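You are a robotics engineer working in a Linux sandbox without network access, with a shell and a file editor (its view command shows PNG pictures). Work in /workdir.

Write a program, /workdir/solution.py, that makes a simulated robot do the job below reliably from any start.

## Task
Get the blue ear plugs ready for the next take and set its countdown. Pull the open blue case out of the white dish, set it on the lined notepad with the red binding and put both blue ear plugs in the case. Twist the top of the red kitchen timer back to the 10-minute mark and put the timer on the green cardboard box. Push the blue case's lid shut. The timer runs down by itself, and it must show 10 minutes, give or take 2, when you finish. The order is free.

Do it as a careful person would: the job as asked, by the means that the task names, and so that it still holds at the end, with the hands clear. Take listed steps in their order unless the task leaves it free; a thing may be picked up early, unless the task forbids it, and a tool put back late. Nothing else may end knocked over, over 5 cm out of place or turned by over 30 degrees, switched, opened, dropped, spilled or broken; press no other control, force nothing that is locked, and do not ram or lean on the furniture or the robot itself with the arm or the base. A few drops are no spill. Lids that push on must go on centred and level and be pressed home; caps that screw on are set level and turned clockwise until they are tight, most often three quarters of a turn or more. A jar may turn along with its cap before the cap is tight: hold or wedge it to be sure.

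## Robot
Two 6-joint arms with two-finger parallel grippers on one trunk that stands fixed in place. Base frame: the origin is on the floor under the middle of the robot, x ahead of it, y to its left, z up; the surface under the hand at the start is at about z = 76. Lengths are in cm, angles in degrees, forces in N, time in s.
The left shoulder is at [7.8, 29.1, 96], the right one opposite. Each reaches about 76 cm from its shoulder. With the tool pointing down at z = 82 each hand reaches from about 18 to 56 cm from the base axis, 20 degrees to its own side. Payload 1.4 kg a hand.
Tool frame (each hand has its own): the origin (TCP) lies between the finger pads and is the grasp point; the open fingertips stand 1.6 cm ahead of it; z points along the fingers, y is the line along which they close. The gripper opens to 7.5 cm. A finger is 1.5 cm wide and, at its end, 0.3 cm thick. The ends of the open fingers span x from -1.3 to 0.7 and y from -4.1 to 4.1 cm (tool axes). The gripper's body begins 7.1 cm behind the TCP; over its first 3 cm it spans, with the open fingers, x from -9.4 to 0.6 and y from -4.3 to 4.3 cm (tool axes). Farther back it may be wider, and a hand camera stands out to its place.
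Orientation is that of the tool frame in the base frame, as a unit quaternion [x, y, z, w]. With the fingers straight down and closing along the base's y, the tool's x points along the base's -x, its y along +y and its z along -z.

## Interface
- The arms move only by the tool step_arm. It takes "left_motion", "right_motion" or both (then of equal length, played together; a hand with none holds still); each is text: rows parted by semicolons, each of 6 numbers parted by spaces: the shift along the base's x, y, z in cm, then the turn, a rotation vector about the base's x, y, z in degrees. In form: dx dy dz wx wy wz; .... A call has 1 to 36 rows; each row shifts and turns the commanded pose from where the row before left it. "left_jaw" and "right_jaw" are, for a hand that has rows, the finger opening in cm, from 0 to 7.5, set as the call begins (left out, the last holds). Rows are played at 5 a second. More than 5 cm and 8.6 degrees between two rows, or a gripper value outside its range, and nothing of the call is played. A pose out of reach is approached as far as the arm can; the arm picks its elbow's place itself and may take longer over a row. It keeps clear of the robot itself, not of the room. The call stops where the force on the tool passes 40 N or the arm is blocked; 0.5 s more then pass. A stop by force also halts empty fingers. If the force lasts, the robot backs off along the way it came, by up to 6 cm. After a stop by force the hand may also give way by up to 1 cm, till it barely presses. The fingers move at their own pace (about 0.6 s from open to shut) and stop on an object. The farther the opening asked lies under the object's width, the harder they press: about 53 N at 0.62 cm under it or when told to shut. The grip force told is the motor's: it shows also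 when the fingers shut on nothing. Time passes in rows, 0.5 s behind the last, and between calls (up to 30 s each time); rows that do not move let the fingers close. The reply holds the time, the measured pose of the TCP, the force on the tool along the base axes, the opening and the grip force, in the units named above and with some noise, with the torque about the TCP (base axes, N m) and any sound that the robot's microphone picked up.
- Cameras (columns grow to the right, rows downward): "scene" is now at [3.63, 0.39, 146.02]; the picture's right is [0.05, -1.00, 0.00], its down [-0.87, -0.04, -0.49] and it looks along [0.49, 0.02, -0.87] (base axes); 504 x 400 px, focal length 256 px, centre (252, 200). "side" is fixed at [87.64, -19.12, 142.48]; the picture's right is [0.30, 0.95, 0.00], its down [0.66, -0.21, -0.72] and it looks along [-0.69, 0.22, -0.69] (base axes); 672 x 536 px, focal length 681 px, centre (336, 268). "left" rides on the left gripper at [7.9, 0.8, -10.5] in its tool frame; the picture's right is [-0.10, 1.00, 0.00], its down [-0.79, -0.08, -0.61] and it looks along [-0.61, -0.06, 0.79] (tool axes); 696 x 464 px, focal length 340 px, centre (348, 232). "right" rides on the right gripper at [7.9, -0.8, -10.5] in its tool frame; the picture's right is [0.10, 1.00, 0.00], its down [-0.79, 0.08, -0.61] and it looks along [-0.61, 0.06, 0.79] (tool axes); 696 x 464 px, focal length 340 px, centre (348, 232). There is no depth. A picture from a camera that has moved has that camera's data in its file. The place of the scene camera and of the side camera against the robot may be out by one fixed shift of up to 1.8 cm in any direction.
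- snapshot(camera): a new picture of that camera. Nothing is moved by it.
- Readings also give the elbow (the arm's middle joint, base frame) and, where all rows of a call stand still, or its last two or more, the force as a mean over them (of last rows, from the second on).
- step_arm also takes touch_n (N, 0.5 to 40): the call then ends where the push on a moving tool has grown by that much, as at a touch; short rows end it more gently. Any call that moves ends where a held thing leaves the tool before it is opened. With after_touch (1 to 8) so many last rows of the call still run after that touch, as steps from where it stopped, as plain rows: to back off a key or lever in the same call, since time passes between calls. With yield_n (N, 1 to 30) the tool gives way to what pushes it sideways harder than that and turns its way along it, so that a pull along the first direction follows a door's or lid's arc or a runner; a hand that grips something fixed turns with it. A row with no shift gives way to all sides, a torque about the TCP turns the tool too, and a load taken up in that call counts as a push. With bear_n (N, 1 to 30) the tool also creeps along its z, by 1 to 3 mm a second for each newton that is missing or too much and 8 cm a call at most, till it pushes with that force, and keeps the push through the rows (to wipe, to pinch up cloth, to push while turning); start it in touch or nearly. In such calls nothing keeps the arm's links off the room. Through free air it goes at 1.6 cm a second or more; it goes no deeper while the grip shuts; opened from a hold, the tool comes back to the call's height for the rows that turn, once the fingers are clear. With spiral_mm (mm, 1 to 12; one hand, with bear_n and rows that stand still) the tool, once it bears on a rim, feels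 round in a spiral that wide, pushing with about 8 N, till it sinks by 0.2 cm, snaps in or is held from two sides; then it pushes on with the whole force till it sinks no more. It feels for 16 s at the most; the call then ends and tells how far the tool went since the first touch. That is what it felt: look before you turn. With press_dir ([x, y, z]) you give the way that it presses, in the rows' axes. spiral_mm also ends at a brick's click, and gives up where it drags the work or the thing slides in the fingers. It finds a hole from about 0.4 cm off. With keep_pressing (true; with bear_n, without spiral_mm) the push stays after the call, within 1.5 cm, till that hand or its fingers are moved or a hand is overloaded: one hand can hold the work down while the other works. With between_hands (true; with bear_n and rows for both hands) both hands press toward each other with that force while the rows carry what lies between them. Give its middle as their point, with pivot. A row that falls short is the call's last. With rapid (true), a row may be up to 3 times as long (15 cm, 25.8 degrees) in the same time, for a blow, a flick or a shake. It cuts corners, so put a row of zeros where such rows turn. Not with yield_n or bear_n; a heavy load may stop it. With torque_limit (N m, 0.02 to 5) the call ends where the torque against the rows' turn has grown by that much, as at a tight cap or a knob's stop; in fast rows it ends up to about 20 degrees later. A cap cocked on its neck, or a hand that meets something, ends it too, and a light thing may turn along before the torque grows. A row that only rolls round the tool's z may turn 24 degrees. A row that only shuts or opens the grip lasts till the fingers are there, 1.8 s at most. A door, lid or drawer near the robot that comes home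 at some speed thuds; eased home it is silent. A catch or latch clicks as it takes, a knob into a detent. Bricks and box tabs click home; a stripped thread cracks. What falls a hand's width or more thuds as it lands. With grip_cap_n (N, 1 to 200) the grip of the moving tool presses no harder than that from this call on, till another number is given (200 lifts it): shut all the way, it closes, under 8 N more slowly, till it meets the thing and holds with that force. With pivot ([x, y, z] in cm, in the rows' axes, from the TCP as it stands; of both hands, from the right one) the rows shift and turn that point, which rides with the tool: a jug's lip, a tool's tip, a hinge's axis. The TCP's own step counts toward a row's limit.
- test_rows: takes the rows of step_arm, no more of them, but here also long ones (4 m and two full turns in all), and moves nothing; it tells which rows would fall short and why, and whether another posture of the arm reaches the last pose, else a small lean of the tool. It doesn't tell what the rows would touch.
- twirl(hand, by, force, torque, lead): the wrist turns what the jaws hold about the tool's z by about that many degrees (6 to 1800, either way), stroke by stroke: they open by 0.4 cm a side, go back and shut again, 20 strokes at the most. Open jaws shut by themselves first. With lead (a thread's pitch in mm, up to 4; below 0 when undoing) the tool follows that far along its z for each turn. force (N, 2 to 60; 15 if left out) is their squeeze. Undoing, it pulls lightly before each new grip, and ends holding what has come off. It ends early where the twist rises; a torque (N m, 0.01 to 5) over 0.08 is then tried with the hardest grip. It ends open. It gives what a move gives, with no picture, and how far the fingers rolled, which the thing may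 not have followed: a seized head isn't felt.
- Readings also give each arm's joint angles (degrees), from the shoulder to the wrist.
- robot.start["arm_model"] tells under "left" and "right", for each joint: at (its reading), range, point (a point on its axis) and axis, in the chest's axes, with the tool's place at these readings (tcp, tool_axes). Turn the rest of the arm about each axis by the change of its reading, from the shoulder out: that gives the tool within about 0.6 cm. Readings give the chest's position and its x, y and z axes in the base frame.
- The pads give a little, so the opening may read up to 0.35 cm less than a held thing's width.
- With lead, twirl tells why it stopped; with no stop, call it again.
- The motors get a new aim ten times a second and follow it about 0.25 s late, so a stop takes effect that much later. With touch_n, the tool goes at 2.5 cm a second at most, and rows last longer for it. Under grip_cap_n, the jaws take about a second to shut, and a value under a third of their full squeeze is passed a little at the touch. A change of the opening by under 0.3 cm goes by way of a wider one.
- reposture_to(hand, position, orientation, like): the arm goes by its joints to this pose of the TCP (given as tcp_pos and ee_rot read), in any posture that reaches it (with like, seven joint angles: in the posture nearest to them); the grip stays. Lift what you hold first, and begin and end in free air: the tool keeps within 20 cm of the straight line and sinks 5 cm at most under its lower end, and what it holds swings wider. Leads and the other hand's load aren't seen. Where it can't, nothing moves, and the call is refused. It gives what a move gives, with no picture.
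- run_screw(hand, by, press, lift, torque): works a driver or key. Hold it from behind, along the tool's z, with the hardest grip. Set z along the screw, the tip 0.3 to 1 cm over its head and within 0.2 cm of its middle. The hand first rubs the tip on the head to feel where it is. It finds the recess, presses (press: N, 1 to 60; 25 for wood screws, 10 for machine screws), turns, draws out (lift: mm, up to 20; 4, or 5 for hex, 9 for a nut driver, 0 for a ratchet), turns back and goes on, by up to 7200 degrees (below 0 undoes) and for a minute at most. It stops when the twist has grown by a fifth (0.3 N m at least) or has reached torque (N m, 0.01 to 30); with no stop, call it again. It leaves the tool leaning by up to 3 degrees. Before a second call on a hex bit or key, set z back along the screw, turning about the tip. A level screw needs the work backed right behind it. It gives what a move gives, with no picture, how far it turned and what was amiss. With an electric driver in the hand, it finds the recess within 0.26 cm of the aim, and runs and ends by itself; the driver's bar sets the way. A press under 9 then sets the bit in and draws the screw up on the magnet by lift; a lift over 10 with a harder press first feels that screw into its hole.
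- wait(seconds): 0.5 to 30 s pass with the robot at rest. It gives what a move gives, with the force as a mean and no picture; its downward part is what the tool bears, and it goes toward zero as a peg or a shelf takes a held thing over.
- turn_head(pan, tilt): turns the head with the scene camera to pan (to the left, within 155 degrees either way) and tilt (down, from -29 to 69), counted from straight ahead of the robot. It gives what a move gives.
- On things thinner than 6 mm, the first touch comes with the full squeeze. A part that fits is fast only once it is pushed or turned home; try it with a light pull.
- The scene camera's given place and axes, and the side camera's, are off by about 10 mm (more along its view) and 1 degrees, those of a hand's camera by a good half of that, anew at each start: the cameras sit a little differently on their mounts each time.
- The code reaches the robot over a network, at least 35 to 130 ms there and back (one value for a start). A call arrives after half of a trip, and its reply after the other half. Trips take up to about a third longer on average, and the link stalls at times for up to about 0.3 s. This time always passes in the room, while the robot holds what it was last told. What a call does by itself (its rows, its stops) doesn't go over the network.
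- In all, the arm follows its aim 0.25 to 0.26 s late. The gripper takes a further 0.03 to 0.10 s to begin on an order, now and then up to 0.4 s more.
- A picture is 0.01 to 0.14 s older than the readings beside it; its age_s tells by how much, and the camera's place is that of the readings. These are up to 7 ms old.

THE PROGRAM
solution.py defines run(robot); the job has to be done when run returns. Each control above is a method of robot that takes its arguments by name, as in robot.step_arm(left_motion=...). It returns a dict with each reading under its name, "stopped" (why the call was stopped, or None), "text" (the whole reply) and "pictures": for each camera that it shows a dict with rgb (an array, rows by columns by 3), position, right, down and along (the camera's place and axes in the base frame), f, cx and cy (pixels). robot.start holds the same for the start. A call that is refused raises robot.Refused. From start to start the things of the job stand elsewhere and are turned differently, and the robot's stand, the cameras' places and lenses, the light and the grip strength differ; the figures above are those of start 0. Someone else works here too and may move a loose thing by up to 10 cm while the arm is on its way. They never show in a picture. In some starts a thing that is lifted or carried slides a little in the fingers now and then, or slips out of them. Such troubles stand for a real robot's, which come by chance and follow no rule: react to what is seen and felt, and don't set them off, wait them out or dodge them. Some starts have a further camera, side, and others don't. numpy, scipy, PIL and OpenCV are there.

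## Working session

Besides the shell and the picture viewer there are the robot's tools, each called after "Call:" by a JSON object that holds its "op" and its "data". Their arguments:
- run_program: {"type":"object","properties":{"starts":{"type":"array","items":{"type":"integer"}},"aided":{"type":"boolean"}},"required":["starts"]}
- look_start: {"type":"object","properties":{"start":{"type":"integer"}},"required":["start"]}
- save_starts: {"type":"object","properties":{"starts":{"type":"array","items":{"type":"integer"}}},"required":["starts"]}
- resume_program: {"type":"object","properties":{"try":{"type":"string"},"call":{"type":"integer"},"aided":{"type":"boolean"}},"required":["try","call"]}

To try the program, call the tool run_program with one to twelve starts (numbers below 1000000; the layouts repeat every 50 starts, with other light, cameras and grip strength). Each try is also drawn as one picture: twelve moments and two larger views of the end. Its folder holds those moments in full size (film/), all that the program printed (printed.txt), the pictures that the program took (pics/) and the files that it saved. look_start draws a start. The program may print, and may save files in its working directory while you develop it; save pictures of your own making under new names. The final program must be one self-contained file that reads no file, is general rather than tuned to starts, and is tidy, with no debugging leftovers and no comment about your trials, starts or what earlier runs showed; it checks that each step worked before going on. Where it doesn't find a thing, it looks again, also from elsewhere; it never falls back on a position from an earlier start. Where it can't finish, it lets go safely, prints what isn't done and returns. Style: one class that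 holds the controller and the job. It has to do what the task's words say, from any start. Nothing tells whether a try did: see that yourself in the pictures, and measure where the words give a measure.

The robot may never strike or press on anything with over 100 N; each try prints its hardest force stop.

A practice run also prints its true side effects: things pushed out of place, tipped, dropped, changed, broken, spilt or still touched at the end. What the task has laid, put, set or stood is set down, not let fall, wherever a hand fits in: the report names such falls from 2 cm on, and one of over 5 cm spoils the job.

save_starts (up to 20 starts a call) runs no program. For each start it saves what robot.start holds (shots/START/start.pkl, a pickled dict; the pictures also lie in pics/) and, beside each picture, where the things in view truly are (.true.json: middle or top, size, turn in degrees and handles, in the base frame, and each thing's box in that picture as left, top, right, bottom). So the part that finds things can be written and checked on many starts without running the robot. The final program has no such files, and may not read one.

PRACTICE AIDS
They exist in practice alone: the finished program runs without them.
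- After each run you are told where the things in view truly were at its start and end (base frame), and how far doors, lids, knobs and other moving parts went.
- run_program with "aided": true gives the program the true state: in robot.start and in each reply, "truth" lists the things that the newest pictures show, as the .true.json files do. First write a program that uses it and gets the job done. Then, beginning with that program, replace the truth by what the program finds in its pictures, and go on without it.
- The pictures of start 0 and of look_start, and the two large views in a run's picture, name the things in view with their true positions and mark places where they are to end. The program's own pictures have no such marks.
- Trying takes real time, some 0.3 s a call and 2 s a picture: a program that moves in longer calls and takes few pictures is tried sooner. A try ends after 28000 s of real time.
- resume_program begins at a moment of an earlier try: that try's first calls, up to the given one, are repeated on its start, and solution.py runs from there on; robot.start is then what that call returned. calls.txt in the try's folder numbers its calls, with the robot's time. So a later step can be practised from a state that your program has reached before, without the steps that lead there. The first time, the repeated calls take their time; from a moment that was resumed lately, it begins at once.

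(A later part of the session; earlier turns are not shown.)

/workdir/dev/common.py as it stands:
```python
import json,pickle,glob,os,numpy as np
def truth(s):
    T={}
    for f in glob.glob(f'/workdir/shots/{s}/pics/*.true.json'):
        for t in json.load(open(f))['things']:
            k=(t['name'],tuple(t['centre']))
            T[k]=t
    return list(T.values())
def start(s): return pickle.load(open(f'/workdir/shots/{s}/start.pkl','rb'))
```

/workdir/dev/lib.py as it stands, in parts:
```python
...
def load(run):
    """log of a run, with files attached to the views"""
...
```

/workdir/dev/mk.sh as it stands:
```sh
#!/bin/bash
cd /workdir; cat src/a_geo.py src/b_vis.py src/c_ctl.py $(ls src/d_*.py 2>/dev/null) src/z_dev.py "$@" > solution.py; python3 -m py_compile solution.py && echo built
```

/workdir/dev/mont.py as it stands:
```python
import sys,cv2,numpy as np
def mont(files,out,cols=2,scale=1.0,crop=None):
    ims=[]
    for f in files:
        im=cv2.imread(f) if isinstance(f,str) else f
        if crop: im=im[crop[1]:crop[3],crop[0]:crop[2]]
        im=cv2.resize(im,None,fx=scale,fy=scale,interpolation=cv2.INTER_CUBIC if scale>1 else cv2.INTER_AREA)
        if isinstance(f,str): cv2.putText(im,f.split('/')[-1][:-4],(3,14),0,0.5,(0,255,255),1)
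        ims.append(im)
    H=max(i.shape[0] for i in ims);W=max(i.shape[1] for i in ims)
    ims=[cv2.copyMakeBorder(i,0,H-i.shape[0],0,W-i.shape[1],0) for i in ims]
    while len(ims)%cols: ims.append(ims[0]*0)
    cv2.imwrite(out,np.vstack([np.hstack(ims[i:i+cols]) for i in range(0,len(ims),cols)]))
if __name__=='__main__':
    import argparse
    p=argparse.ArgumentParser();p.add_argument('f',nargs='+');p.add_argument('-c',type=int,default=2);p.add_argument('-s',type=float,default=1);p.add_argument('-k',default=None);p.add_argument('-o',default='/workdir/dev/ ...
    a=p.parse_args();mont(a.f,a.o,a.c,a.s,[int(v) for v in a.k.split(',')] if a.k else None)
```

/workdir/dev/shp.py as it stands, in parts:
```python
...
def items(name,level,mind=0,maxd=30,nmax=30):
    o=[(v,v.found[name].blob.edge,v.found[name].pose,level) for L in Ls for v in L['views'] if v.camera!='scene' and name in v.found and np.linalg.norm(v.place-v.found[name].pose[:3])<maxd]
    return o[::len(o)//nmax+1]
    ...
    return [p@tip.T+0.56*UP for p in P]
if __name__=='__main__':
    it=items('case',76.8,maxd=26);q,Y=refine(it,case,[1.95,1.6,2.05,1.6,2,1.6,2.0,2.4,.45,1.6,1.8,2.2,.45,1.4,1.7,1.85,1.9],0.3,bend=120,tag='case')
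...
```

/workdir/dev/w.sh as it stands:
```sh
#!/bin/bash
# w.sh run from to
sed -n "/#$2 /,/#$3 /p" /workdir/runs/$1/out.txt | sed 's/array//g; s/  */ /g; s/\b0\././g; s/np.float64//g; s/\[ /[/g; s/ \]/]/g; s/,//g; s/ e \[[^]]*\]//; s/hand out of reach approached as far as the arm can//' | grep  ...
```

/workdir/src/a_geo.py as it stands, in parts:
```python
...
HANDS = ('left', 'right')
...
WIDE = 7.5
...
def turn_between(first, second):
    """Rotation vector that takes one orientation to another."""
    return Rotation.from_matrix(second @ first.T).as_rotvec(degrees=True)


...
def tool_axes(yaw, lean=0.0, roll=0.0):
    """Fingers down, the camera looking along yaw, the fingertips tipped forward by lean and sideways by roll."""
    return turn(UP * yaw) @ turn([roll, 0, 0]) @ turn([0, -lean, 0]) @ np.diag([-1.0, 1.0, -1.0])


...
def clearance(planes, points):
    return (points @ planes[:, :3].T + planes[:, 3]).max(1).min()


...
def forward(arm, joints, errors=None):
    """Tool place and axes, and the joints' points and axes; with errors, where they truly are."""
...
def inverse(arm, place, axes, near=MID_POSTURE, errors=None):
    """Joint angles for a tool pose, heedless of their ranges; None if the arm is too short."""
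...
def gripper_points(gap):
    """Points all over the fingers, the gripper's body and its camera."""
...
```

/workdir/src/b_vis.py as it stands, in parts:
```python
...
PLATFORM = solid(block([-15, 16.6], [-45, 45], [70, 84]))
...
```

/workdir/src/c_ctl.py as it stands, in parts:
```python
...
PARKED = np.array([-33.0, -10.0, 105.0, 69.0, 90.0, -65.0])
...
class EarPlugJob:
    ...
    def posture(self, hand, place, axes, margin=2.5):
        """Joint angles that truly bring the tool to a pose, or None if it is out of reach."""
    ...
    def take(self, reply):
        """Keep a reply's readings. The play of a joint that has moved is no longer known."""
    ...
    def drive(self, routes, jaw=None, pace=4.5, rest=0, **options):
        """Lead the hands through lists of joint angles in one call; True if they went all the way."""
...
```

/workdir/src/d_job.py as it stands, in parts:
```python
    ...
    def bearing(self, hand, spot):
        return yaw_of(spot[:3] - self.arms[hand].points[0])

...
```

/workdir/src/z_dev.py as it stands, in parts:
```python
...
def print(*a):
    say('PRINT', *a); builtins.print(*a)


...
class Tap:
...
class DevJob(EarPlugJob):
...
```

View /workdir/dev/m.png

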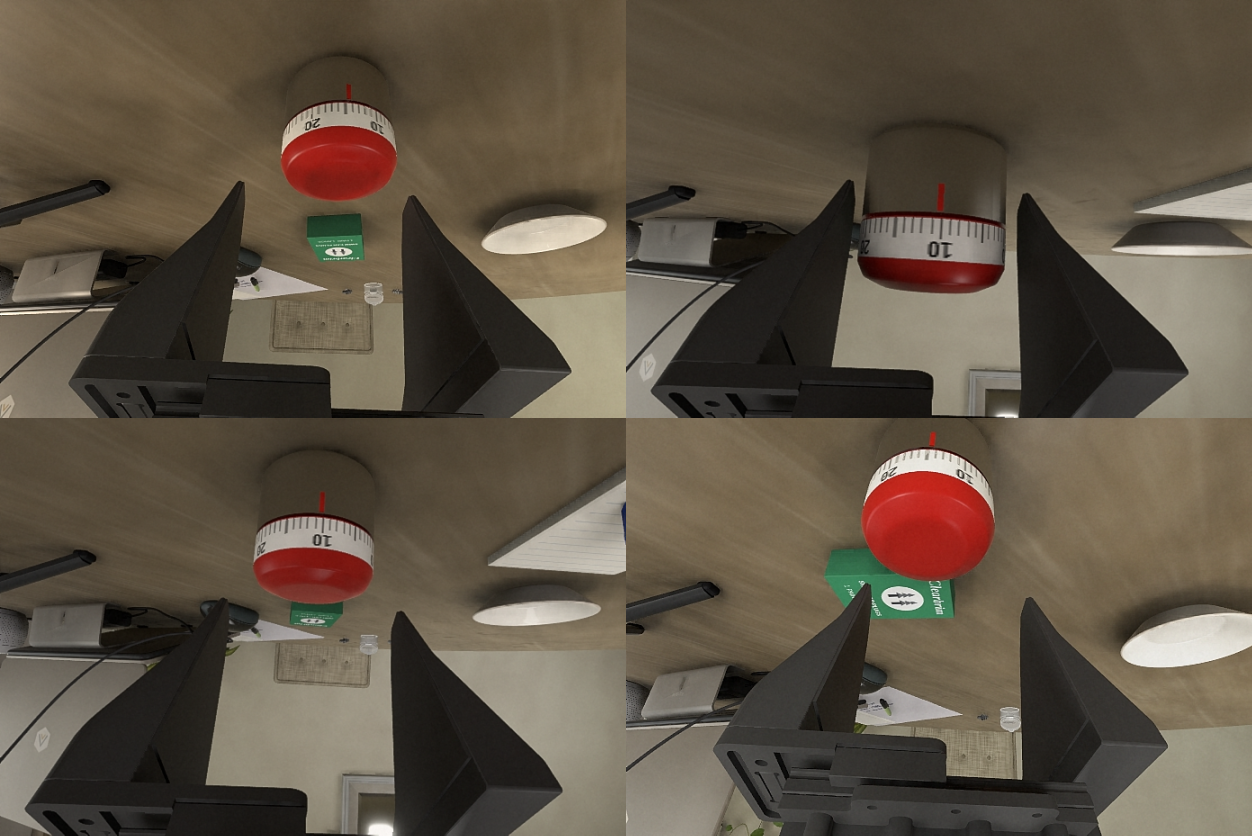

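```bash
cd /workdir/dev && cat > q1.py <<'E'
from lib import *
L=load('016_start26')
M=[m for m in L['moves'] if m[0]=='right']
for m in M[:8]:
    print('before',m[1],'aim',m[3],'after',m[4],'d',m[4]-m[3])
print(L['arms']['right'].sag, L['state'][L['slots']['right']])
print(L['state'][L['slots']['left']])
E
python3 q1.py; grep -n " r \[" ../runs/016_start26/out.txt | cut -c1-100 | head -5; cd ..; dev/w.sh 016_start16 100 125 170
```

```text
before [40.59  9.81 87.07 83.39 89.77 40.59] aim [-33. -10. 105.  69.  90. -65.] after [-32.73  -9.68 105.05  68.79  90.62 -64.56] d [ 0.27  0.32  0.05 -0.21  0.62  0.44]
before [-32.8   -9.86 105.38  68.66  90.45 -64.49] aim [ 65.84  46.67  76.76  58.05  89.58 -16.25] after [ 65.73  45.43  77.83  57.62  89.71 -15.99] d [-0.11 -1.23  1.08 -0.44  0.13  0.26]
before [ 65.73  45.43  77.83  57.62  89.71 -15.99] aim [ 65.99  46.67  82.69  52.53  88.72 -12.89] after [ 65.83  45.96  82.83  52.39  89.02 -13.05] d [-0.15 -0.7   0.14 -0.14  0.31 -0.16]
before [ 65.83  45.96  82.83  52.39  89.02 -13.05] aim [ 65.76  48.99  83.44  49.34  88.47 -12.28] after [ 65.74  48.22  82.98  49.73  89.02 -12.56] d [-0.01 -0.77 -0.46  0.39  0.55 -0.29]
before [ 65.74  48.22  82.98  49.73  89.02 -12.56] aim [ 66.02  48.37  83.64  49.16  88.71 -12.22] after [ 65.8   48.16  83.48  49.19  88.81 -12.6 ] d [-0.22 -0.22 -0.16  0.03  0.11 -0.38]
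before [ 65.8   48.16  83.48  49.19  88.81 -12.6 ] aim [ 65.83  48.2   83.44  49.23  88.73 -12.57] after [ 65.76  48.13  83.45  49.24  88.81 -12.64] d [-0.08 -0.06  0.01  0.02  0.08 -0.07]
before [ 65.76  48.13  83.45  49.24  88.81 -12.64] aim [ 65.83  48.2   83.44  49.23  88.73 -12.57] after [ 65.71  48.16  83.39  49.27  88.81 -12.6 ] d [-0.12 -0.03 -0.05  0.04  0.08 -0.03]
before [ 65.71  48.16  83.39  49.27  88.81 -12.6 ] aim [ 65.72  45.07  81.38  53.67  88.73 -12.61] after [ 65.55  45.7   81.85  53.43  88.87 -12.69] d [-0.17  0.63  0.47 -0.24  0.14 -0.08]
[ 0.14 -0.6   0.6  -0.6   0.03  0.08] [-0.63  2.6  -2.23 -2.13 -0.4  -3.08  0.46 -2.07 -0.85 -0.06 -1.43  0.39 -0.22  0.11  0.42 -0.04 -0.88 -0.01  0.01 -0.   -0.01 -0.01  0.01]
[ 0.4  -0.14 -0.56 -1.4  -0.32 -0.81  0.29  0.79  0.35 -0.57 -0.43 -0.05  0.36  0.32 -0.58 -0.19 -0.62  0.    0.   -0.   -0.    0.    0.  ]
2:#2 t=4.0 r [ 26.69 -48.23 102.12] y31 l6 e [ 0.05 -0.07 -0.12] F [3.3, -0.8, 1.7] gap 7.5 0.1  
89:#54 t=60.6 r [23.64  6.39 82.27] y82 l-0 e [ 0.03 -0.16  0.43] F [-3.4, -7.7, 0.8] gap 2.56 0.0  
92:#56 t=62.0 r [23.56  6.94 79.62] y80 l-0 e [0.26 0.08 0.4 ] F [2.9, 3.3, 0.4] gap 2.56 0.1  
96:#58 t=63.6 r [23.72  7.25 77.93] y80 l0 e [0.33 0.27 0.68] F [1.5, 0.0, 2.9] gap 2.56 0.1  
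98:#59 t=64.4 r [23.61  7.23 77.77] y80 l0 e [0.26 0.06 0.19] F [1.7, 3.7, 1.8] gap 2.56 0.3  
#100 t=146.6 l [45.67 18.74 80.55] y-22 l-6 F [-2.0 .4 -.3] gap 3.7 14.9 
#101 t=147.6 l [45.68 18.71 80.53] y-22 l-6 F [-4.1 .9 -.1] gap 5.4 .0 
#102 t=148.9 l [45.9 18.7 84.39] y-22 l-6 F [.8 -.4 -2.0] gap 5.4 .0 
 #103 look left not(1) box(1) dis(1) cas(1) plugs [] .6s
 EST case [46.4 18.41 76.61 157.55 36.55]
 TRUE case [44.4 16.6 77.5] -114.0 0 | lid [44.0 16.7 79.7] 33.4 | plugs [44.1 15.8 77.4] 162.0 54 | plugs [44.3 17.0 77.4] 142.0 19 
STEP press_lid
 choose press the lid ('left' 0 10) 0
#104 t=151.2 l [45.82 18.76 84.94] y-23 l10 F [7.9 -3.6 -.3] gap 5.4 .0 
 #105 look left not(3) box(0) tim(1) dis(0) cas(1) plugs [] .6s
#106 t=152.8 l [45.75 18.7 84.76] y-23 l10 F [-.2 -.8 -.2] gap 5.4 .1 
#107 t=154.0 l [45.78 18.72 84.86] y-23 l10 F [-3.5 1.7 .1] gap .0 43.1 
#108 t=157.6 l [46.5 18.36 80.39] y-23 l10 F [-1.9 .8 10.1] gap .0 42.4 {'heard': 'click'}
#109 t=159.2 l [46.56 18.45 83.68] y-23 l10 F [-.1 -1.0 -1.6] gap .0 42.5 
#110 t=160.1 l [46.6 18.37 83.6] y-23 l10 F [-4.1 1.8 -.5] gap .0 43.0 
#111 t=161.3 l [46.62 18.46 83.65] y-22 l10 F [.0 -.2 -.3] gap 7.5 .1 
 #112 look left not(0) box(0) dis(0) cas(0) plugs [] .4s
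 EST case [46.46 18.39 76.63 158.25 .9]
 TRUE case [44.5 16.6 77.5] -114.0 0 | lid [44.5 16.5 78.7] -.0 | plugs [44.2 15.8 77.4] 162.0 54 | plugs [44.3 17.0 77.4] 142.0 19 
STEP read_timer
 choose look at the timer ('right' 0 25) 46
#113 t=165.7 l [27.56 49.99 102.26] y-25 l10 F [1.0 -1.5 -2.7] gap 7.5 .1 
#114 t=169.8 r [47.23 -13.3 85.32] y0 l25 F [-7.9 -4.7 -1.1] gap 7.5 .1 
PRINT Setback: the timer is not to be seen where it was
#116 t=176.2 r [27.36 -48.7 102.27] y30 l6 F [2.9 -1.0 2.0] gap 7.5 .0 
 #117 look scene not(0) box(0) tim(0) dis(0) cas(1) plugs [] .3s
STEP read_timer
 choose look at the timer ('right' 0 25) 46
#118 t=180.8 r [47.36 -13.39 85.2] y0 l25 F [-7.9 -3.8 -.3] gap 7.5 .0 
 #119 look right !tim(45) tim(4) dis(2) plugs [] .3s
PRINT Setback: the timer is no longer where it was
#120 t=187.3 r [27.92 -47.98 102.12] y29 l6 F [1.3 .7 .1] gap 7.5 .1 
 #121 look scene not(0) box(0) tim(2) dis(0) cas(1) plugs [] .2s
STEP read_timer
 choose look at the timer ('right' 0 25) 44
#122 t=191.5 r [45.54 -15. 85.46] y-0 l25 F [-1.5 -.2 1.8] gap 7.5 .0 
 #123 look right tim(1) dis(1) plugs [] .2s
#124 t=193.3 r [46.39 -14.83 82.17] y0 l25 F [-.6 1.7 3.4] gap 7.5 .0 
 settle [.15 .11 -.01]
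 #125 look right tim(4) plugs [] .2s
```

```bash
cd /workdir; dev/w.sh 016_start16 2 32 150 | grep -v settle; cd dev; cat > q1.py <<'E'
from lib import *
L=load('016_start26')
M=[m for m in L['moves'] if m[0]=='right']
for m in M:
    if abs(m[4][0]-35.8)<1: print('before',m[1],'aim',m[3],'d',m[4]-m[3])
E
python3 q1.py | head -4
```

```text
#2 t=4.1 l [26.68 48.15 102.1] y-31 l6 F [5.5 1.2 3.5] gap 7.5 .1 
#2 t=4.1 r [26.6 -48.26 102.17] y31 l6 F [2.8 -.1 1.1] gap 7.5 .1 
 #5 look left plugs [([40.2 -5.2]) ([40.3 4.2])] .2s
 #6 look right plugs [] .1s
 #7 look scene not(0) box(1) tim(0) dis(0) cas(1) plugs [] .3s
STEP move_case
 choose grasp the case ('left' -120 35) 162
 choose set the case down (0 0 30) 8
#8 t=17.2 l [60.67 14.05 85.81] y-65 l35 F [-12.9 2.5 -.5] gap 5.4 .1 
 #9 look left cas(13) plugs [([47.7 -4.6]) ([46.5 5.3])] .3s
PRINT Setback: the left hand cannot reach that far
#10 t=24.0 l [26.7 49.61 102.42] y-28 l8 F [4.0 2.1 3.9] gap 5.4 .1 
 #11 look scene not(0) box(0) tim(0) dis(0) cas(1) plugs [] .2s
STEP move_case
 choose grasp the case ('left' 0 30) 20
 choose set the case down (0 0 0) 0
#12 t=29.6 l [59.15 11.42 85.67] y-2 l30 F [-12.2 6.7 -.7] gap 5.4 .1 
 #13 look left dis(3) cas(3) plugs [] .2s
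#14 t=31.9 l [60.36 10.94 80.61] y0 l30 F [-12.1 6.7 .5] gap 5.4 .0 
 #15 look left cas(1) plugs [] .2s
#16 t=33.5 l [60.67 11.22 78.64] y0 l29 F [-7.2 3.0 .9] gap 5.4 .1 
#17 t=34.3 l [60.85 11.11 78.76] y0 l30 F [-9.7 4.0 1.6] gap 5.4 .0 
#18 t=35.2 l [60.84 11.08 78.77] y0 l30 F [-4.9 1.6 -.1] gap 5.4 .0 
#19 t=36.0 l [60.89 11.12 78.78] y0 l30 F [-6.3 2.4 -.2] gap 5.4 .1 
 #20 look left dis(8) cas(2) plugs [] .4s
#21 t=37.4 l [60.77 10.89 78.7] y0 l29 F [-4.0 2.1 .5] gap 5.4 .0 
#22 t=39.3 l [60.76 10.91 78.71] y0 l29 F [2.5 -1.4 .4] gap 3.8 11.8 
#23 t=40.6 l [60.53 10.91 80.86] y0 l29 F [9.9 -4.4 -2.4] gap 3.8 12.1 
 choose get there (1 0) 3
#24 t=43.7 l [45.48 18.41 80.53] y-16 l29 F [-3.2 .6 1.9] gap 3.8 12.0 
 #25 look left box(2) plugs [([47.4 3.8])] .2s
 #26 look scene box(0) tim(0) dis(0) plugs [] .1s
#27 t=45.4 l [45.22 18.37 79.29] y-16 l29 F [-2.3 .1 2.3] gap 3.8 11.8 
#28 t=46.5 l [45.53 18.24 78.61] y-16 l30 F [1.6 -1.9 2.8] gap 3.8 12.3 
#29 t=47.3 l [45.55 18.2 78.63] y-16 l30 F [-5.2 2.0 1.2] gap 3.8 11.7 
#30 t=48.4 l [45.57 18.24 78.64] y-16 l30 F [-1.8 .0 .7] gap 5.4 .0 
#31 t=49.8 l [44.02 18.71 84.65] y-16 l30 F [-.6 .4 -2.4] gap 5.4 .1 
 #32 look left not(2) box(1) dis(4) cas(1) plugs [([48.5 -6.1]) ([47.2 4.3])] .4s
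before [-33.07  78.56 -77.02 162.75  89.76 -65.15] aim [ 36.09  13.8  120.82  26.48 103.88  36.39] d [  -0.25  103.39 -215.07  111.8    -0.25   -0.47]
before [ 35.84 117.19 -94.25 138.28 103.63  35.92] aim [ 36.21  17.82 123.65  18.98 104.15  36.65] d [  -0.35  105.38 -219.43  113.59   -0.39   -0.41]
before [ 35.86 123.2  -95.78 132.57 103.77  36.24] aim [ 36.11  16.15 126.41  15.86 103.96  36.45] d [  -0.25  109.25 -225.02  116.85   -0.24   -0.15]
before [-32.94  79.69 -78.24 163.06  90.24 -64.83] aim [ 36.82  12.72 122.21  25.78 104.38  37.25] d [  -0.23  104.54 -217.71  113.22   -0.56   -0.45]
```

```bash
cd /workdir/dev; cat > q1.py <<'E'
from lib import *
L=load('016_start16')
ims=[cv2.imread(L['files'][n]) for n in (5,6,7,9)]
mont(ims,'m.png',2,0.9)
for r in (0,4,7,16,26,39):
    L=load('016_start%d'%r); print(r,'flipped',[(i,m[0][0]) for i,m in enumerate(L['moves']) if m[4][2]<0][:3])
E
python3 q1.py; cd ..; grep -h "#[567] look" runs/016*/out.txt | cut -c1-90
```

```text
0 flipped []
4 flipped []
7 flipped []
16 flipped []
26 flipped [(49, 'r'), (50, 'r'), (53, 'r')]
39 flipped []
   #5 look left not(0) plugs [array([31.2,  1.2])] 0.2s
   #6 look right  plugs [array([27.8, -2.4]), array([ 22.6, -11.8])] 0.1s
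   #7 look scene not(2) box(0) tim(0) dis(0) cas(1) plugs [] 0.2s
   #5 look left  plugs [array([40.2, -5.2]), array([40.3,  4.2])] 0.2s
   #6 look right  plugs [] 0.1s
   #7 look scene not(0) box(1) tim(0) dis(0) cas(1) plugs [] 0.3s
   #5 look left not(1) plugs [] 0.2s
   #6 look right tim(0) plugs [array([27.4, -0.9])] 0.3s
   #7 look scene not(1) box(1) tim(1) dis(0) cas(0) plugs [] 0.2s
   #5 look left not(1) plugs [array([26. ,  4.3])] 0.2s
   #6 look right not(2) plugs [array([25.3,  3.8])] 0.2s
   #7 look scene not(1) box(1) tim(0) dis(0) cas(1) plugs [] 0.2s
   #5 look left not(1) plugs [] 0.1s
   #6 look right not(2) box(2) plugs [array([40.2, 15.8]), array([ 31.4, -13.9])] 0.2s
   #7 look scene not(3) box(0) tim(1) dis(0) cas(0) plugs [] 0.4s
   #5 look left not(3) plugs [array([31.1, -6.5]), array([38.6,  2.2])] 0.2s
   #6 look right  plugs [array([ 34.3, -12.8])] 0.1s
   #7 look scene not(5) box(1) tim(1) cas(1) plugs [] 0.2s
```

View /workdir/dev/m.png

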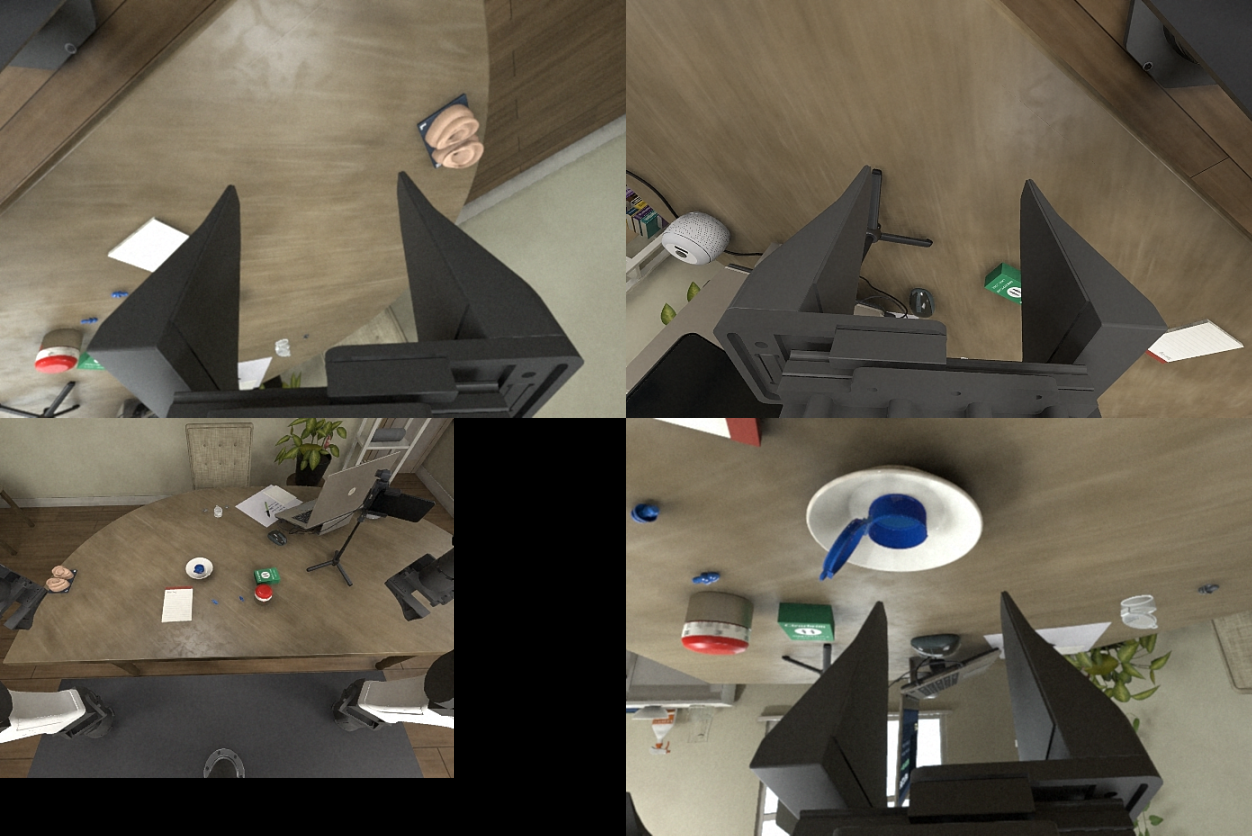

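```bash
cd /workdir/dev; cat > probe_self.py <<'E'

def run(robot):
    job = DevJob(Tap(robot))
    job.take(robot.turn_head(pan=0, tilt=58))
    job.drive({hand: [PARKED] for hand in HANDS}, WIDE, rest=1)
    rng = np.random.default_rng(int(abs(robot.start['left_tcp_pos'][2]) * 1000))
    hand = 'left'; arm = job.arms[hand]
    job.drive({hand: [inverse(arm, np.array([40, 20, 95.]), tool_axes(0, 10))]}, rest=2)
    p0, a0 = forward(arm, arm.aim)[:2]
    out = []
    while len(out) < 330:
        p = np.array([rng.uniform(17, 36), rng.uniform(-22, 45), rng.uniform(77.5, 95)])
        yaw, lean, roll = rng.uniform(-170, 130), rng.uniform(-16, 45), rng.uniform(-14, 14)
        a = tool_axes(yaw, lean, roll)
        j = job.posture(hand, p, a)
        if j is None: continue
        b = job.bearing(hand, p)
        b = max(b, -50)
        jm = j.copy(); jm[:5] = [-b * np.sign(arm.axes[0][2]) * -1, 35, 70, 60, 90]
        poses = [(p0, a0)] + [forward(arm, q)[:2] for q in np.linspace(arm.aim, jm, 3)[1:]] + [forward(arm, q)[:2] for q in np.linspace(jm, j, 3)[1:]]
        rows = [np.r_[y[0] - x[0], turn_between(x[1], y[1])] for x, y in zip(poses, poses[1:])]
        r = robot.test_rows(left_motion='; '.join(' '.join(f'{v:.3f}' for v in row) for row in rows))
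        out.append((p, yaw, lean, roll, j, r['text']))
    pickle.dump((out, job.arms), open('probe.pkl', 'wb'))
E
./mk.sh dev/probe_self.py; python3 - <<'E'
from lib import *
L=load('016_start16'); arm=L['arms']['left']
print(arm.axes, arm.points, arm.at)
for j2 in (2,10,15,20,25,30,35,40,50,60):
    P=forward(arm,np.array([0,40,j2,40,90,0.]))[2]; print(j2, round(np.linalg.norm(P[3]-P[1]),2),end='; ')
E
```

```text
built
[[ 0.    0.   -1.  ]
 [ 0.5   0.86  0.  ]
 [ 0.5   0.86  0.  ]
 [ 0.5   0.86  0.  ]
 [ 0.86 -0.5   0.  ]
 [-0.   -0.    1.  ]] [[  6.    30.    91.9 ]
 [  7.73  28.99  95.99]
 [ 13.44  25.65 121.55]
 [ 35.21  12.93 121.7 ]
 [ 38.63  10.93 114.3 ]
 [ 35.23  12.94 110.77]] [30.3  14.51 88.91 76.56 90.33 30.32]
2 51.34; 10 51.59; 15 51.61; 20 51.54; 25 51.37; 30 51.1; 35 50.73; 40 50.27; 50 49.06; 60 47.47; 
```

Call:
{"op": "run_program", "data": {"starts": [0,1,2,3], "aided": true}}

```text
start 0: the program ran to its end; ended at 49 s after 333 calls; force stops 0; side effects: none; picture: runs/017_start0/film.png
truly, at the start (base frame, cm): ear plug case middle [55.0, 9.0, 77.6], turned -90.0 degrees; test log pad middle [39.7, 21.2, 76.3], turned 83.0 degrees; two-flange ear plug middle [29.5, 0.4, 76.6], turned 156.0 degrees; two-flange ear plug middle [23.7, -9.5, 76.6], turned 108.0 degrees; dial middle [41.0, -15.0, 80.8], turned to 104.2 degrees (shut 0.0, open 355.0); kitchen timer middle [41.0, -15.0, 77.7], turned -90.0 degrees; large ear plug box middle [44.6, -25.0, 77.3], turned -10.0 degrees; ear plug case lid middle [51.7, 9.0, 80.1], turned to 120.0 degrees (shut 0.0, open 170.0); drying dish middle [55.0, 9.0, 77.2], turned -90.0 degrees; table tripod middle [55.1, -42.8, 94.2], turned -90.0 degrees; pocket camera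 middle [55.0, -45.1, 109.4], turned -112.0 degrees; camera swivel arm middle [55.6, -43.5, 114.3], turned to -0.0 degrees (shut -90.0, open 90.0); camera head middle [55.3, -44.6, 114.6], turned to -0.0 degrees (shut -45.0, open 45.0); mobile phone middle [50.3, -50.5, 108.4], turned -112.0 degrees
truly, at the end (base frame, cm): ear plug case middle [55.0, 9.0, 77.6], turned -90.0 degrees; test log pad middle [39.7, 21.2, 76.3], turned 83.0 degrees; two-flange ear plug middle [29.5, 0.4, 76.6], turned 156.0 degrees; two-flange ear plug middle [23.7, -9.5, 76.6], turned 108.0 degrees; dial middle [41.0, -15.0, 80.8], turned to 99.3 degrees (shut 0.0, open 355.0); kitchen timer middle [41.0, -15.0, 77.7], turned -90.0 degrees; large ear plug box middle [44.6, -25.0, 77.3], turned -10.0 degrees; ear plug case lid middle [51.7, 9.0, 80.1], turned to 120.0 degrees (shut 0.0, open 170.0); mobile phone middle [50.3, -50.5, 108.4], turned -112.0 degrees; drying dish middle [55.0, 9.0, 77.2], turned -90.0 degrees; table tripod middle [55.1, -42.8, 94.2], turned -90.0 degrees; pocket camera middle [55.0, -45.1, 109.4], turned -112.0 degrees; camera head middle [55.3, -44.6, 114.6], turned to -0.0 degrees (shut -45.0, open 45.0); camera swivel arm middle [55.6, -43.5, 114.3], turned to -0.0 degrees (shut -90.0, open 90.0); camera cable middle [66.4, -38.1, 89.2]
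truly, parts that move: dial turns from 0 (shut) to 355 (open) degrees: 104.2 at the start, 99.3 to 104.2 on the way, 99.3 at the end; ear plug case lid turns from 0 (shut) to 170 (open) degrees: 120 at the start, 120 to 120 on the way, 120 at the end; camera swivel arm turns from -90 (shut) to 90 (open) degrees: -0 at the start, -0 to -0 on the way, -0 at the end; camera head turns from -45 (shut) to 45 (open) degrees: -0 at the start, -0 to -0 on the way, -0 at the end

start 1: the program ran to its end; ended at 49 s after 333 calls; force stops 0; side effects: none; picture: runs/017_start1/film.png
truly, at the start (base frame, cm): ear plug case middle [55.0, 9.0, 77.6], turned -90.0 degrees; test log pad middle [38.7, 2.8, 76.3], turned 9.0 degrees; two-flange ear plug middle [33.9, 13.7, 76.6], turned -7.0 degrees; two-flange ear plug middle [26.4, 4.1, 76.6], turned 50.0 degrees; dial middle [41.0, -15.0, 80.8], turned to 104.2 degrees (shut 0.0, open 355.0); kitchen timer middle [41.0, -15.0, 77.7], turned -90.0 degrees; large ear plug box middle [58.6, -7.1, 77.3], turned 148.0 degrees; ear plug case lid middle [51.7, 9.0, 80.1], turned to 120.0 degrees (shut 0.0, open 170.0); drying dish middle [55.0, 9.0, 77.2], turned -90.0 degrees; table tripod middle [55.1, -42.8, 94.2], turned -90.0 degrees
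truly, at the end (base frame, cm): ear plug case middle [55.0, 9.0, 77.6], turned -90.0 degrees; test log pad middle [38.7, 2.8, 76.3], turned 9.0 degrees; two-flange ear plug middle [33.9, 13.7, 76.6], turned -7.0 degrees; two-flange ear plug middle [26.4, 4.1, 76.6], turned 50.0 degrees; dial middle [41.0, -15.0, 80.8], turned to 99.3 degrees (shut 0.0, open 355.0); kitchen timer middle [41.0, -15.0, 77.7], turned -90.0 degrees; large ear plug box middle [58.6, -7.1, 77.3], turned 148.0 degrees; ear plug case lid middle [51.7, 9.0, 80.1], turned to 120.0 degrees (shut 0.0, open 170.0); mobile phone middle [50.3, -50.5, 108.4], turned -112.0 degrees; drying dish middle [55.0, 9.0, 77.2], turned -90.0 degrees; table tripod middle [55.1, -42.8, 94.2], turned -90.0 degrees; pocket camera middle [55.0, -45.1, 109.4], turned -112.0 degrees; camera head middle [55.3, -44.6, 114.6], turned to -0.0 degrees (shut -45.0, open 45.0); camera swivel arm middle [55.6, -43.5, 114.3], turned to -0.0 degrees (shut -90.0, open 90.0); camera cable middle [66.4, -38.1, 89.2]
truly, parts that move: dial turns from 0 (shut) to 355 (open) degrees: 104.2 at the start, 99.3 to 104.2 on the way, 99.3 at the end; ear plug case lid turns from 0 (shut) to 170 (open) degrees: 120 at the start, 120 to 120 on the way, 120 at the end; camera head turns from -45 (shut) to 45 (open) degrees: -0 at the start, -0 to -0 on the way, -0 at the end; camera swivel arm turns from -90 (shut) to 90 (open) degrees: -0 at the start, -0 to -0 on the way, -0 at the end

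start 2: the program ran to its end; ended at 31 s after 333 calls; force stops 0; side effects: none; picture: runs/017_start2/film.png
truly, at the start (base frame, cm): ear plug case middle [55.0, 4.0, 77.6], turned -90.0 degrees; test log pad middle [41.7, 0.3, 76.3], turned 1.0 degrees; two-flange ear plug middle [39.0, 13.4, 76.6], turned 24.0 degrees; two-flange ear plug middle [28.6, -9.3, 76.6], turned 51.0 degrees; dial middle [41.0, -20.0, 80.8], turned to 104.2 degrees (shut 0.0, open 355.0); kitchen timer middle [41.0, -20.0, 77.7], turned -90.0 degrees; large ear plug box middle [51.4, -30.1, 77.3], turned 47.0 degrees; ear plug case lid middle [51.7, 4.0, 80.1], turned to 120.0 degrees (shut 0.0, open 170.0); table tripod middle [55.1, -47.7, 94.2], turned -90.0 degrees; drying dish middle [55.0, 4.0, 77.2], turned -90.0 degrees; pocket camera middle [55.0, -50.1, 109.4], turned -112.0 degrees; camera swivel arm middle [55.6, -48.5, 114.3], turned to -0.0 degrees (shut -90.0, open 90.0); camera cable middle [66.4, -43.1, 89.2]; camera head middle [55.3, -49.5, 114.6], turned to -0.0 degrees (shut -45.0, open 45.0); mobile phone middle [50.3, -55.4, 108.4], turned -112.0 degrees; right mouse button middle [69.8, -30.4, 78.5], slid to -0.0 (shut 0.0, open 0.1)
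truly, at the end (base frame, cm): ear plug case middle [55.0, 4.0, 77.6], turned -90.0 degrees; test log pad middle [41.7, 0.3, 76.3], turned 1.0 degrees; two-flange ear plug middle [39.0, 13.4, 76.6], turned 24.0 degrees; two-flange ear plug middle [28.6, -9.3, 76.6], turned 51.0 degrees; dial middle [41.0, -20.0, 80.8], turned to 101.1 degrees (shut 0.0, open 355.0); kitchen timer middle [41.0, -20.0, 77.7], turned -90.0 degrees; large ear plug box middle [51.4, -30.1, 77.3], turned 47.0 degrees; ear plug case lid middle [51.7, 4.0, 80.1], turned to 120.0 degrees (shut 0.0, open 170.0); mobile phone middle [50.3, -55.4, 108.4], turned -112.0 degrees; drying dish middle [55.0, 4.0, 77.2], turned -90.0 degrees; table tripod middle [55.1, -47.7, 94.2], turned -90.0 degrees; pocket camera middle [55.0, -50.1, 109.4], turned -112.0 degrees; camera head middle [55.3, -49.5, 114.6], turned to -0.0 degrees (shut -45.0, open 45.0); camera swivel arm middle [55.6, -48.5, 114.3], turned to -0.0 degrees (shut -90.0, open 90.0); camera cable middle [66.4, -43.1, 89.2]; demonstration ear block middle [51.5, 58.4, 78.1], turned -90.0 degrees
truly, parts that move: dial turns from 0 (shut) to 355 (open) degrees: 104.2 at the start, 101.1 to 104.2 on the way, 101.1 at the end; ear plug case lid turns from 0 (shut) to 170 (open) degrees: 120 at the start, 120 to 120 on the way, 120 at the end; camera swivel arm turns from -90 (shut) to 90 (open) degrees: -0 at the start, -0 to -0 on the way, -0 at the end; camera head turns from -45 (shut) to 45 (open) degrees: -0 at the start, -0 to -0 on the way, -0 at the end; right mouse button slides from 0 (shut) to 1 (open) mm: -0 at the start, -0 to -0 on the way, -0 at the end

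start 3: the program ran to its end; ended at 30 s after 333 calls; force stops 0; side effects: none; picture: runs/017_start3/film.png
truly, at the start (base frame, cm): ear plug case middle [55.0, 14.0, 77.6], turned -90.0 degrees; test log pad middle [40.1, 2.4, 76.3], turned -87.0 degrees; two-flange ear plug middle [35.6, 22.0, 76.5], turned -85.0 degrees; two-flange ear plug middle [28.7, -7.5, 76.6], turned -10.0 degrees; dial middle [41.0, -10.0, 80.8], turned to 104.2 degrees (shut 0.0, open 355.0); kitchen timer middle [41.0, -10.0, 77.7], turned -90.0 degrees; large ear plug box middle [66.4, -6.9, 77.3], turned -84.0 degrees; ear plug case lid middle [51.7, 14.0, 80.1], turned to 120.0 degrees (shut 0.0, open 170.0); drying dish middle [55.0, 14.0, 77.2], turned -90.0 degrees; table tripod middle [55.1, -37.8, 94.2], turned -90.0 degrees; pocket camera middle [55.0, -40.1, 109.4], turned -112.0 degrees; camera swivel arm middle [55.6, -38.5, 114.3], turned to -0.0 degrees (shut -90.0, open 90.0); mobile phone middle [50.3, -45.5, 108.4], turned -112.0 degrees; camera head middle [55.3, -39.6, 114.6], turned to -0.0 degrees (shut -45.0, open 45.0); camera cable middle [66.4, -33.1, 89.2]; right mouse button middle [69.8, -20.4, 78.5], slid to -0.0 (shut 0.0, open 0.1)
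truly, at the end (base frame, cm): ear plug case middle [55.0, 14.0, 77.6], turned -90.0 degrees; test log pad middle [40.1, 2.4, 76.3], turned -87.0 degrees; two-flange ear plug middle [35.6, 22.0, 76.5], turned -85.0 degrees; two-flange ear plug middle [28.7, -7.5, 76.6], turned -10.0 degrees; dial middle [41.0, -10.0, 80.8], turned to 101.2 degrees (shut 0.0, open 355.0); kitchen timer middle [41.0, -10.0, 77.7], turned -90.0 degrees; large ear plug box middle [66.4, -6.9, 77.3], turned -84.0 degrees; ear plug case lid middle [51.7, 14.0, 80.1], turned to 120.0 degrees (shut 0.0, open 170.0); drying dish middle [55.0, 14.0, 77.2], turned -90.0 degrees; mobile phone middle [50.3, -45.5, 108.4], turned -112.0 degrees; table tripod middle [55.1, -37.8, 94.2], turned -90.0 degrees; pocket camera middle [55.0, -40.1, 109.4], turned -112.0 degrees; camera head middle [55.3, -39.6, 114.6], turned to -0.0 degrees (shut -45.0, open 45.0); camera swivel arm middle [55.6, -38.5, 114.3], turned to -0.0 degrees (shut -90.0, open 90.0); camera cable middle [66.4, -33.1, 89.2]
truly, parts that move: dial turns from 0 (shut) to 355 (open) degrees: 104.2 at the start, 101.2 to 104.2 on the way, 101.2 at the end; ear plug case lid turns from 0 (shut) to 170 (open) degrees: 120 at the start, 120 to 120 on the way, 120 at the end; camera swivel arm turns from -90 (shut) to 90 (open) degrees: -0 at the start, -0 to -0 on the way, -0 at the end; camera head turns from -45 (shut) to 45 (open) degrees: -0 at the start, -0 to -0 on the way, -0 at the end; right mouse button slides from 0 (shut) to 1 (open) mm: -0 at the start, -0 to -0 on the way, -0 at the end
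```

```bash
cd /workdir/dev; cat > q2.py <<'E'
from lib import *
import re
from collections import Counter
D=[]
for f in glob.glob('../runs/017_*/probe.pkl'):
    o,arms=pickle.load(open(f,'rb')); D+=[x+(arms['left'],) for x in o]
C=Counter(re.sub(r'; short by[^)]*','',d[5])[:170] for d in D)
if __name__=='__main__':
    for k,v in C.most_common(14): print(v,k)
E
python3 q2.py
```

```text
1110 every row is in reach
210 left hand would fall short: row 4 (row 4: the arm would meet the robot's body)
```

```bash
cd /workdir/dev; cat > q3.py <<'E'
from q2 import *
G=gripper_points(WIDE)
def segd(P,a,b):
    t=np.clip((P-a)@(b-a)/((b-a)@(b-a)),0,1); return np.linalg.norm(P-a-t[:,None]*(b-a),axis=1).min()
F=[];Y=[]
for p,yaw,lean,roll,j,txt,arm in D:
    pl,ax,pts,_=forward(arm,j); P=G@ax.T+pl
    cam=pl+ax@[7.9,0,-10.5]
    m=re.search(r'short by ([\d.]+)',txt)
    F.append(np.r_[clearance(PLATFORM,P),segd(P,np.array([6,30,80.]),np.array([6,30,97.])),segd(P,pts[1],pts[2]),segd(P,np.array([6,-30,80.]),np.array([6,-30,122.])),segd(P,np.array([0,0,80.]),np.array([0,0,140.])),j[1:5],cam,yaw,lean]); Y.append(float(m[1]) if m else -1)
F=np.array(F);Y=np.array(Y);bad=Y>=0
if __name__=='__main__':
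    for i,n in enumerate('plat foot upper otherfoot pole'.split()):
        print(n,'ok min',np.sort(F[~bad,i])[:6],'bad pct',np.percentile(F[bad,i],[0,25,50,75,100]))
    rest=bad&(F[:,0]>0.3)&(F[:,1]>9)
    print(rest.sum())
    np.set_printoptions(precision=1)
    for f,y in list(zip(F[rest],Y[rest]))[:25]: print(f,y)
E
python3 q3.py
```

```text
plat ok min [-0.6  -0.39 -0.36 -0.34 -0.32 -0.26] bad pct [-6.53 -2.21 -0.97  0.17  8.78]
foot ok min [3.94 5.28 5.31 5.32 5.65 5.8 ] bad pct [ 0.29  7.02 12.9  24.61 42.2 ]
upper ok min [3.09 3.17 3.63 3.66 3.86 3.9 ] bad pct [ 0.36  8.58 14.08 22.74 35.19]
otherfoot ok min [ 9.61  9.69  9.72 10.28 10.52 10.87] bad pct [ 6.72 23.76 37.71 49.94 65.07]
pole ok min [4.23 4.55 5.11 5.15 5.22 5.42] bad pct [ 4.46 12.78 16.67 25.23 39.55]
18
[  0.5  14.3  12.1  29.1  12.1   8.  123.1  46.1  97.8  16.   15.9  96.9 -82.8   0.6] 2.8
[  0.6  21.   19.2  30.8  11.3  16.5 118.6  55.7  79.4  13.8   2.7  97.8  25.8 -13.2] 1.8
[   1.3   32.    24.1   19.6   13.1   33.8   88.    68.4   55.8   29.9   -3.    90.7 -165.1   35.5] 0.6
[   0.4   10.5   11.1   48.5   26.2   -8.2  157.9   25.5   77.8   29.5   32.6   88.6 -129.1    9.7] 2.1
[   1.7   15.4   13.5   33.3   12.5   -4.4  133.9   50.2   89.6   24.2   17.9   97.7 -135.4    0.5] 0.9
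[  0.7  12.6  12.1  62.7  38.2 -13.4 153.8  28.   83.4  24.8  32.9  93.9 119.   -2.3] 0.9
[   1.5   24.    23.    30.7   15.3   28.9  112.7   50.    95.7   30.8   11.4   92.3 -131.9   -9.1] 1.3
[  0.4  12.9  13.9  56.9  34.4  -5.4 158.9  15.1  94.8  26.6  26.3  88.5 107.5   6.1] 0.4
[  0.6  11.4  10.1  40.1  18.8 -11.6 145.6  48.5  80.7  18.6  11.1  97.7  71.6  -9.1] 0.8
[  1.2  29.6  25.7  17.6  15.5  29.9  97.5  56.3  75.2  17.4 -13.   98.   55.1 -12. ] 1.4
[  1.8  34.9  15.8   8.8  12.9  58.   41.1  78.1  97.5  14.2  -7.   97.9 -73.9   3.3] 0.7
[   0.6   13.3   11.8   34.7   11.6  -21.   148.7   39.1   93.1   23.4   17.7   97.6 -154.8   -1.7] 1.8
[   1.4   23.8   21.7   23.8    7.5   12.7  115.1   50.9   81.7   24.8    7.3   96.3 -143.8    8.3] 1.7
[  0.4  15.4  14.4  28.7  12.1  -3.5 138.1  18.3 101.2  10.7  12.3  91.5 -45.2  29.1] 0.7
[  0.3  39.2  25.2   6.7  16.5  47.2  63.8  69.7 102.6   8.2 -20.6  94.8  29.7  12.3] 2.2
[   0.7   17.7   17.7   38.7   18.5    2.   147.9   18.1   77.3   29.7   21.9   88.2 -128.8   13.7] 1.5
[  0.5  22.5  20.7  25.6  14.6  20.1 118.   30.8  98.4  22.2  10.5  92.4 -99.5   4.9] 0.6
[  0.7  10.1   8.1  31.5  13.2  -4.1 134.   39.8  99.   11.9  18.3  95.7 -61.4  10.7] 3.3
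```

```bash
cd /workdir/dev; cat > q4.py <<'E'
from q3 import *
from itertools import product
PS=[]
for p,yaw,lean,roll,j,txt,arm in D:
    pl,ax,pts,_=forward(arm,j); PS.append(G@ax.T+pl)
PS=np.array(PS)
foot=np.hypot(PS[...,0]-6,abs(PS[...,1])-30)
res=[]
for X,Z in product(np.arange(15.5,19.1,0.5),np.arange(83,90,1.0)):
    a=(np.maximum(PS[...,0]-X,PS[...,2]-Z).min(1)<0)
    for R,H in product(np.arange(5,13,1.),(92,96,100,104)):
        b=a|(np.maximum(foot-R,PS[...,2]-H).min(1)<0)
        res.append(((bad&~b).sum()*10+(b&~bad).sum(),(bad&~b).sum(),(b&~bad).sum(),X,Z,R,H))
for r in sorted(res)[:8]: print(r)
_,_,_,X,Z,R,H=sorted(res)[0]
b=(np.maximum(PS[...,0]-X,PS[...,2]-Z).min(1)<0)|(np.maximum(foot-R,PS[...,2]-H).min(1)<0)
np.set_printoptions(precision=1)
for i in np.where(bad&~b)[0]: print(D[i][0],F[i],Y[i])
E
python3 q4.py | sed 's/np.float64//g; s/np.int64//g'; cd ..; grep -h "robot's body" runs/016_start39/out.txt | cut -c1-250 | head -3
```

```text
((77), (2), (57), (16.5), (86.0), (7.0), 100)
((80), (1), (70), (17.0), (86.0), (7.0), 100)
((80), (2), (60), (16.5), (86.0), (7.0), 104)
((82), (1), (72), (16.0), (87.0), (7.0), 100)
((83), (1), (73), (17.0), (86.0), (7.0), 104)
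((85), (1), (75), (16.0), (87.0), (7.0), 104)
((87), (0), (87), (16.5), (87.0), (7.0), 100)
((89), (4), (49), (16.5), (86.0), (6.0), 100)
[25.3  8.1 80.8] [   1.5   24.    23.    30.7   15.3   28.9  112.7   50.    95.7   30.8   11.4   92.3 -131.9   -9.1] 1.3
[ 20.1 -15.5  80. ] [   0.1   39.8   29.3   15.    16.7   46.6   82.2   44.6   56.3   31.6  -10.8   84.5 -161.6   32.9] 1.2
#49 t=54.3 l [22.72  5.68 86.45] y-57 l-1 e [0.04 0.01 0.01] F [-2.1, 1.3, -0.2] gap 7.52 0.0 stopped in row 8 (left hand): the arm was blocked (arm near the robot' {'stops so far': 1, 'stopped in row 8 (left hand)': "the arm was blocked (arm near th
PRINT Setback: the left hand was stopped: stopped in row 8 (left hand): the arm was blocked (arm near the robot's body); the commanded pose is now the measured one
#55 t=72.9 l [20.48  7.28 86.76] y-58 l-0 e [ 0.05  0.11 -0.17] F [-1.1, 4.3, 0.3] gap 7.52 0.1  {'left hand out of reach, approached as far as the arm can': "row 17 (row 17: the arm would meet the robot's body; short by 0.9 cm and 1.0 degrees)", 'st
```

```bash
cd /workdir; dev/w.sh 016_start39 46 56 200; cd dev; python3 - <<'E'
from lib import *
L=load('016_start39')
for n in (49,55):
    c=L['calls'][n]; rows=np.array([[float(x) for x in r.split()] for r in c[1]['left_motion'].split(';')]); print(len(rows), L['calls'][n-1][2]['left_tcp_pos']+np.cumsum(rows[:,:3],0)[-4:]); print({k:v for k,v in c[2].items() if k.startswith(('left_tcp','left_j','left_el','stop'))})
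E
```

```text
#46 t=50.7 l [38.09 4.36 84.41] y-40 l0 F [-3.1 1.7 -3.4] gap 1.36 .1 
 choose look into the case (0 0) 0
#47 t=51.7 l [40.64 1.49 85.65] y-40 l-0 F [-8.3 6.4 -.4] gap 5.36 .2 
 #48 look left not(4) box(2) dis(2) cas(5) plugs [] .3s
 TRUE plugs [38.4 4.1 77.4] 141.0 19 | plugs [20.1 5.9 76.6] -17.0 7 | case [38.2 3.9 77.5] -125.0 0 
STEP pack_plug
 choose look at a plug ('left' 0) 41
#49 t=54.3 l [22.72 5.68 86.45] y-57 l-1 F [-2.1 1.3 -.2] gap 7.52 .0 stopped in row 8 (left hand): the arm was blocked (arm near the robot' {'stops so far': 1 'stopped in row 8 (left hand)': "the arm
PRINT Setback: the left hand was stopped: stopped in row 8 (left hand): the arm was blocked (arm near the robot's body); the commanded pose is now the measured one
#50 t=60.3 l [26.83 48.32 101.89] y-30 l5 F [2.1 .5 .3] gap 7.52 .0 {'stops so far': 1}
 #51 look scene not(0) box(0) tim(0) dis(0) cas(0) plugs [] .1s
STEP pack_plug
 choose look at a plug ('right' 8) 54
#52 t=64.6 r [51.21 -13.53 86.41] y20 l8 F [5.4 1.9 1.6] gap 7.52 .1 {'stops so far': 1}
 #53 look right box(5) dis(4) plugs [] .2s
 choose look at a plug ('left' 0) 41
#54 t=68.8 r [26.43 -47.27 102.46] y33 l6 F [1.8 -.1 .4] gap 7.52 .0 {'stops so far': 1}
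#55 t=72.9 l [20.48 7.28 86.76] y-58 l-0 F [-1.1 4.3 .3] gap 7.52 .1 {'left ': "row 17 (row 17: the arm would meet the robot's body; short by .9 cm and 1.0 degrees)" 'stops so far': 1}
PRINT Setback: the left hand was stopped: out of reach
#56 t=78.8 l [26.6 47.92 101.73] y-30 l5 F [1.3 -.5 2.0] gap 7.52 .1 {'stops so far': 1}Traceback (most recent call last):
  File "<stdin>", line 4, in <module>
KeyError: 'left_tcp_pos'
```

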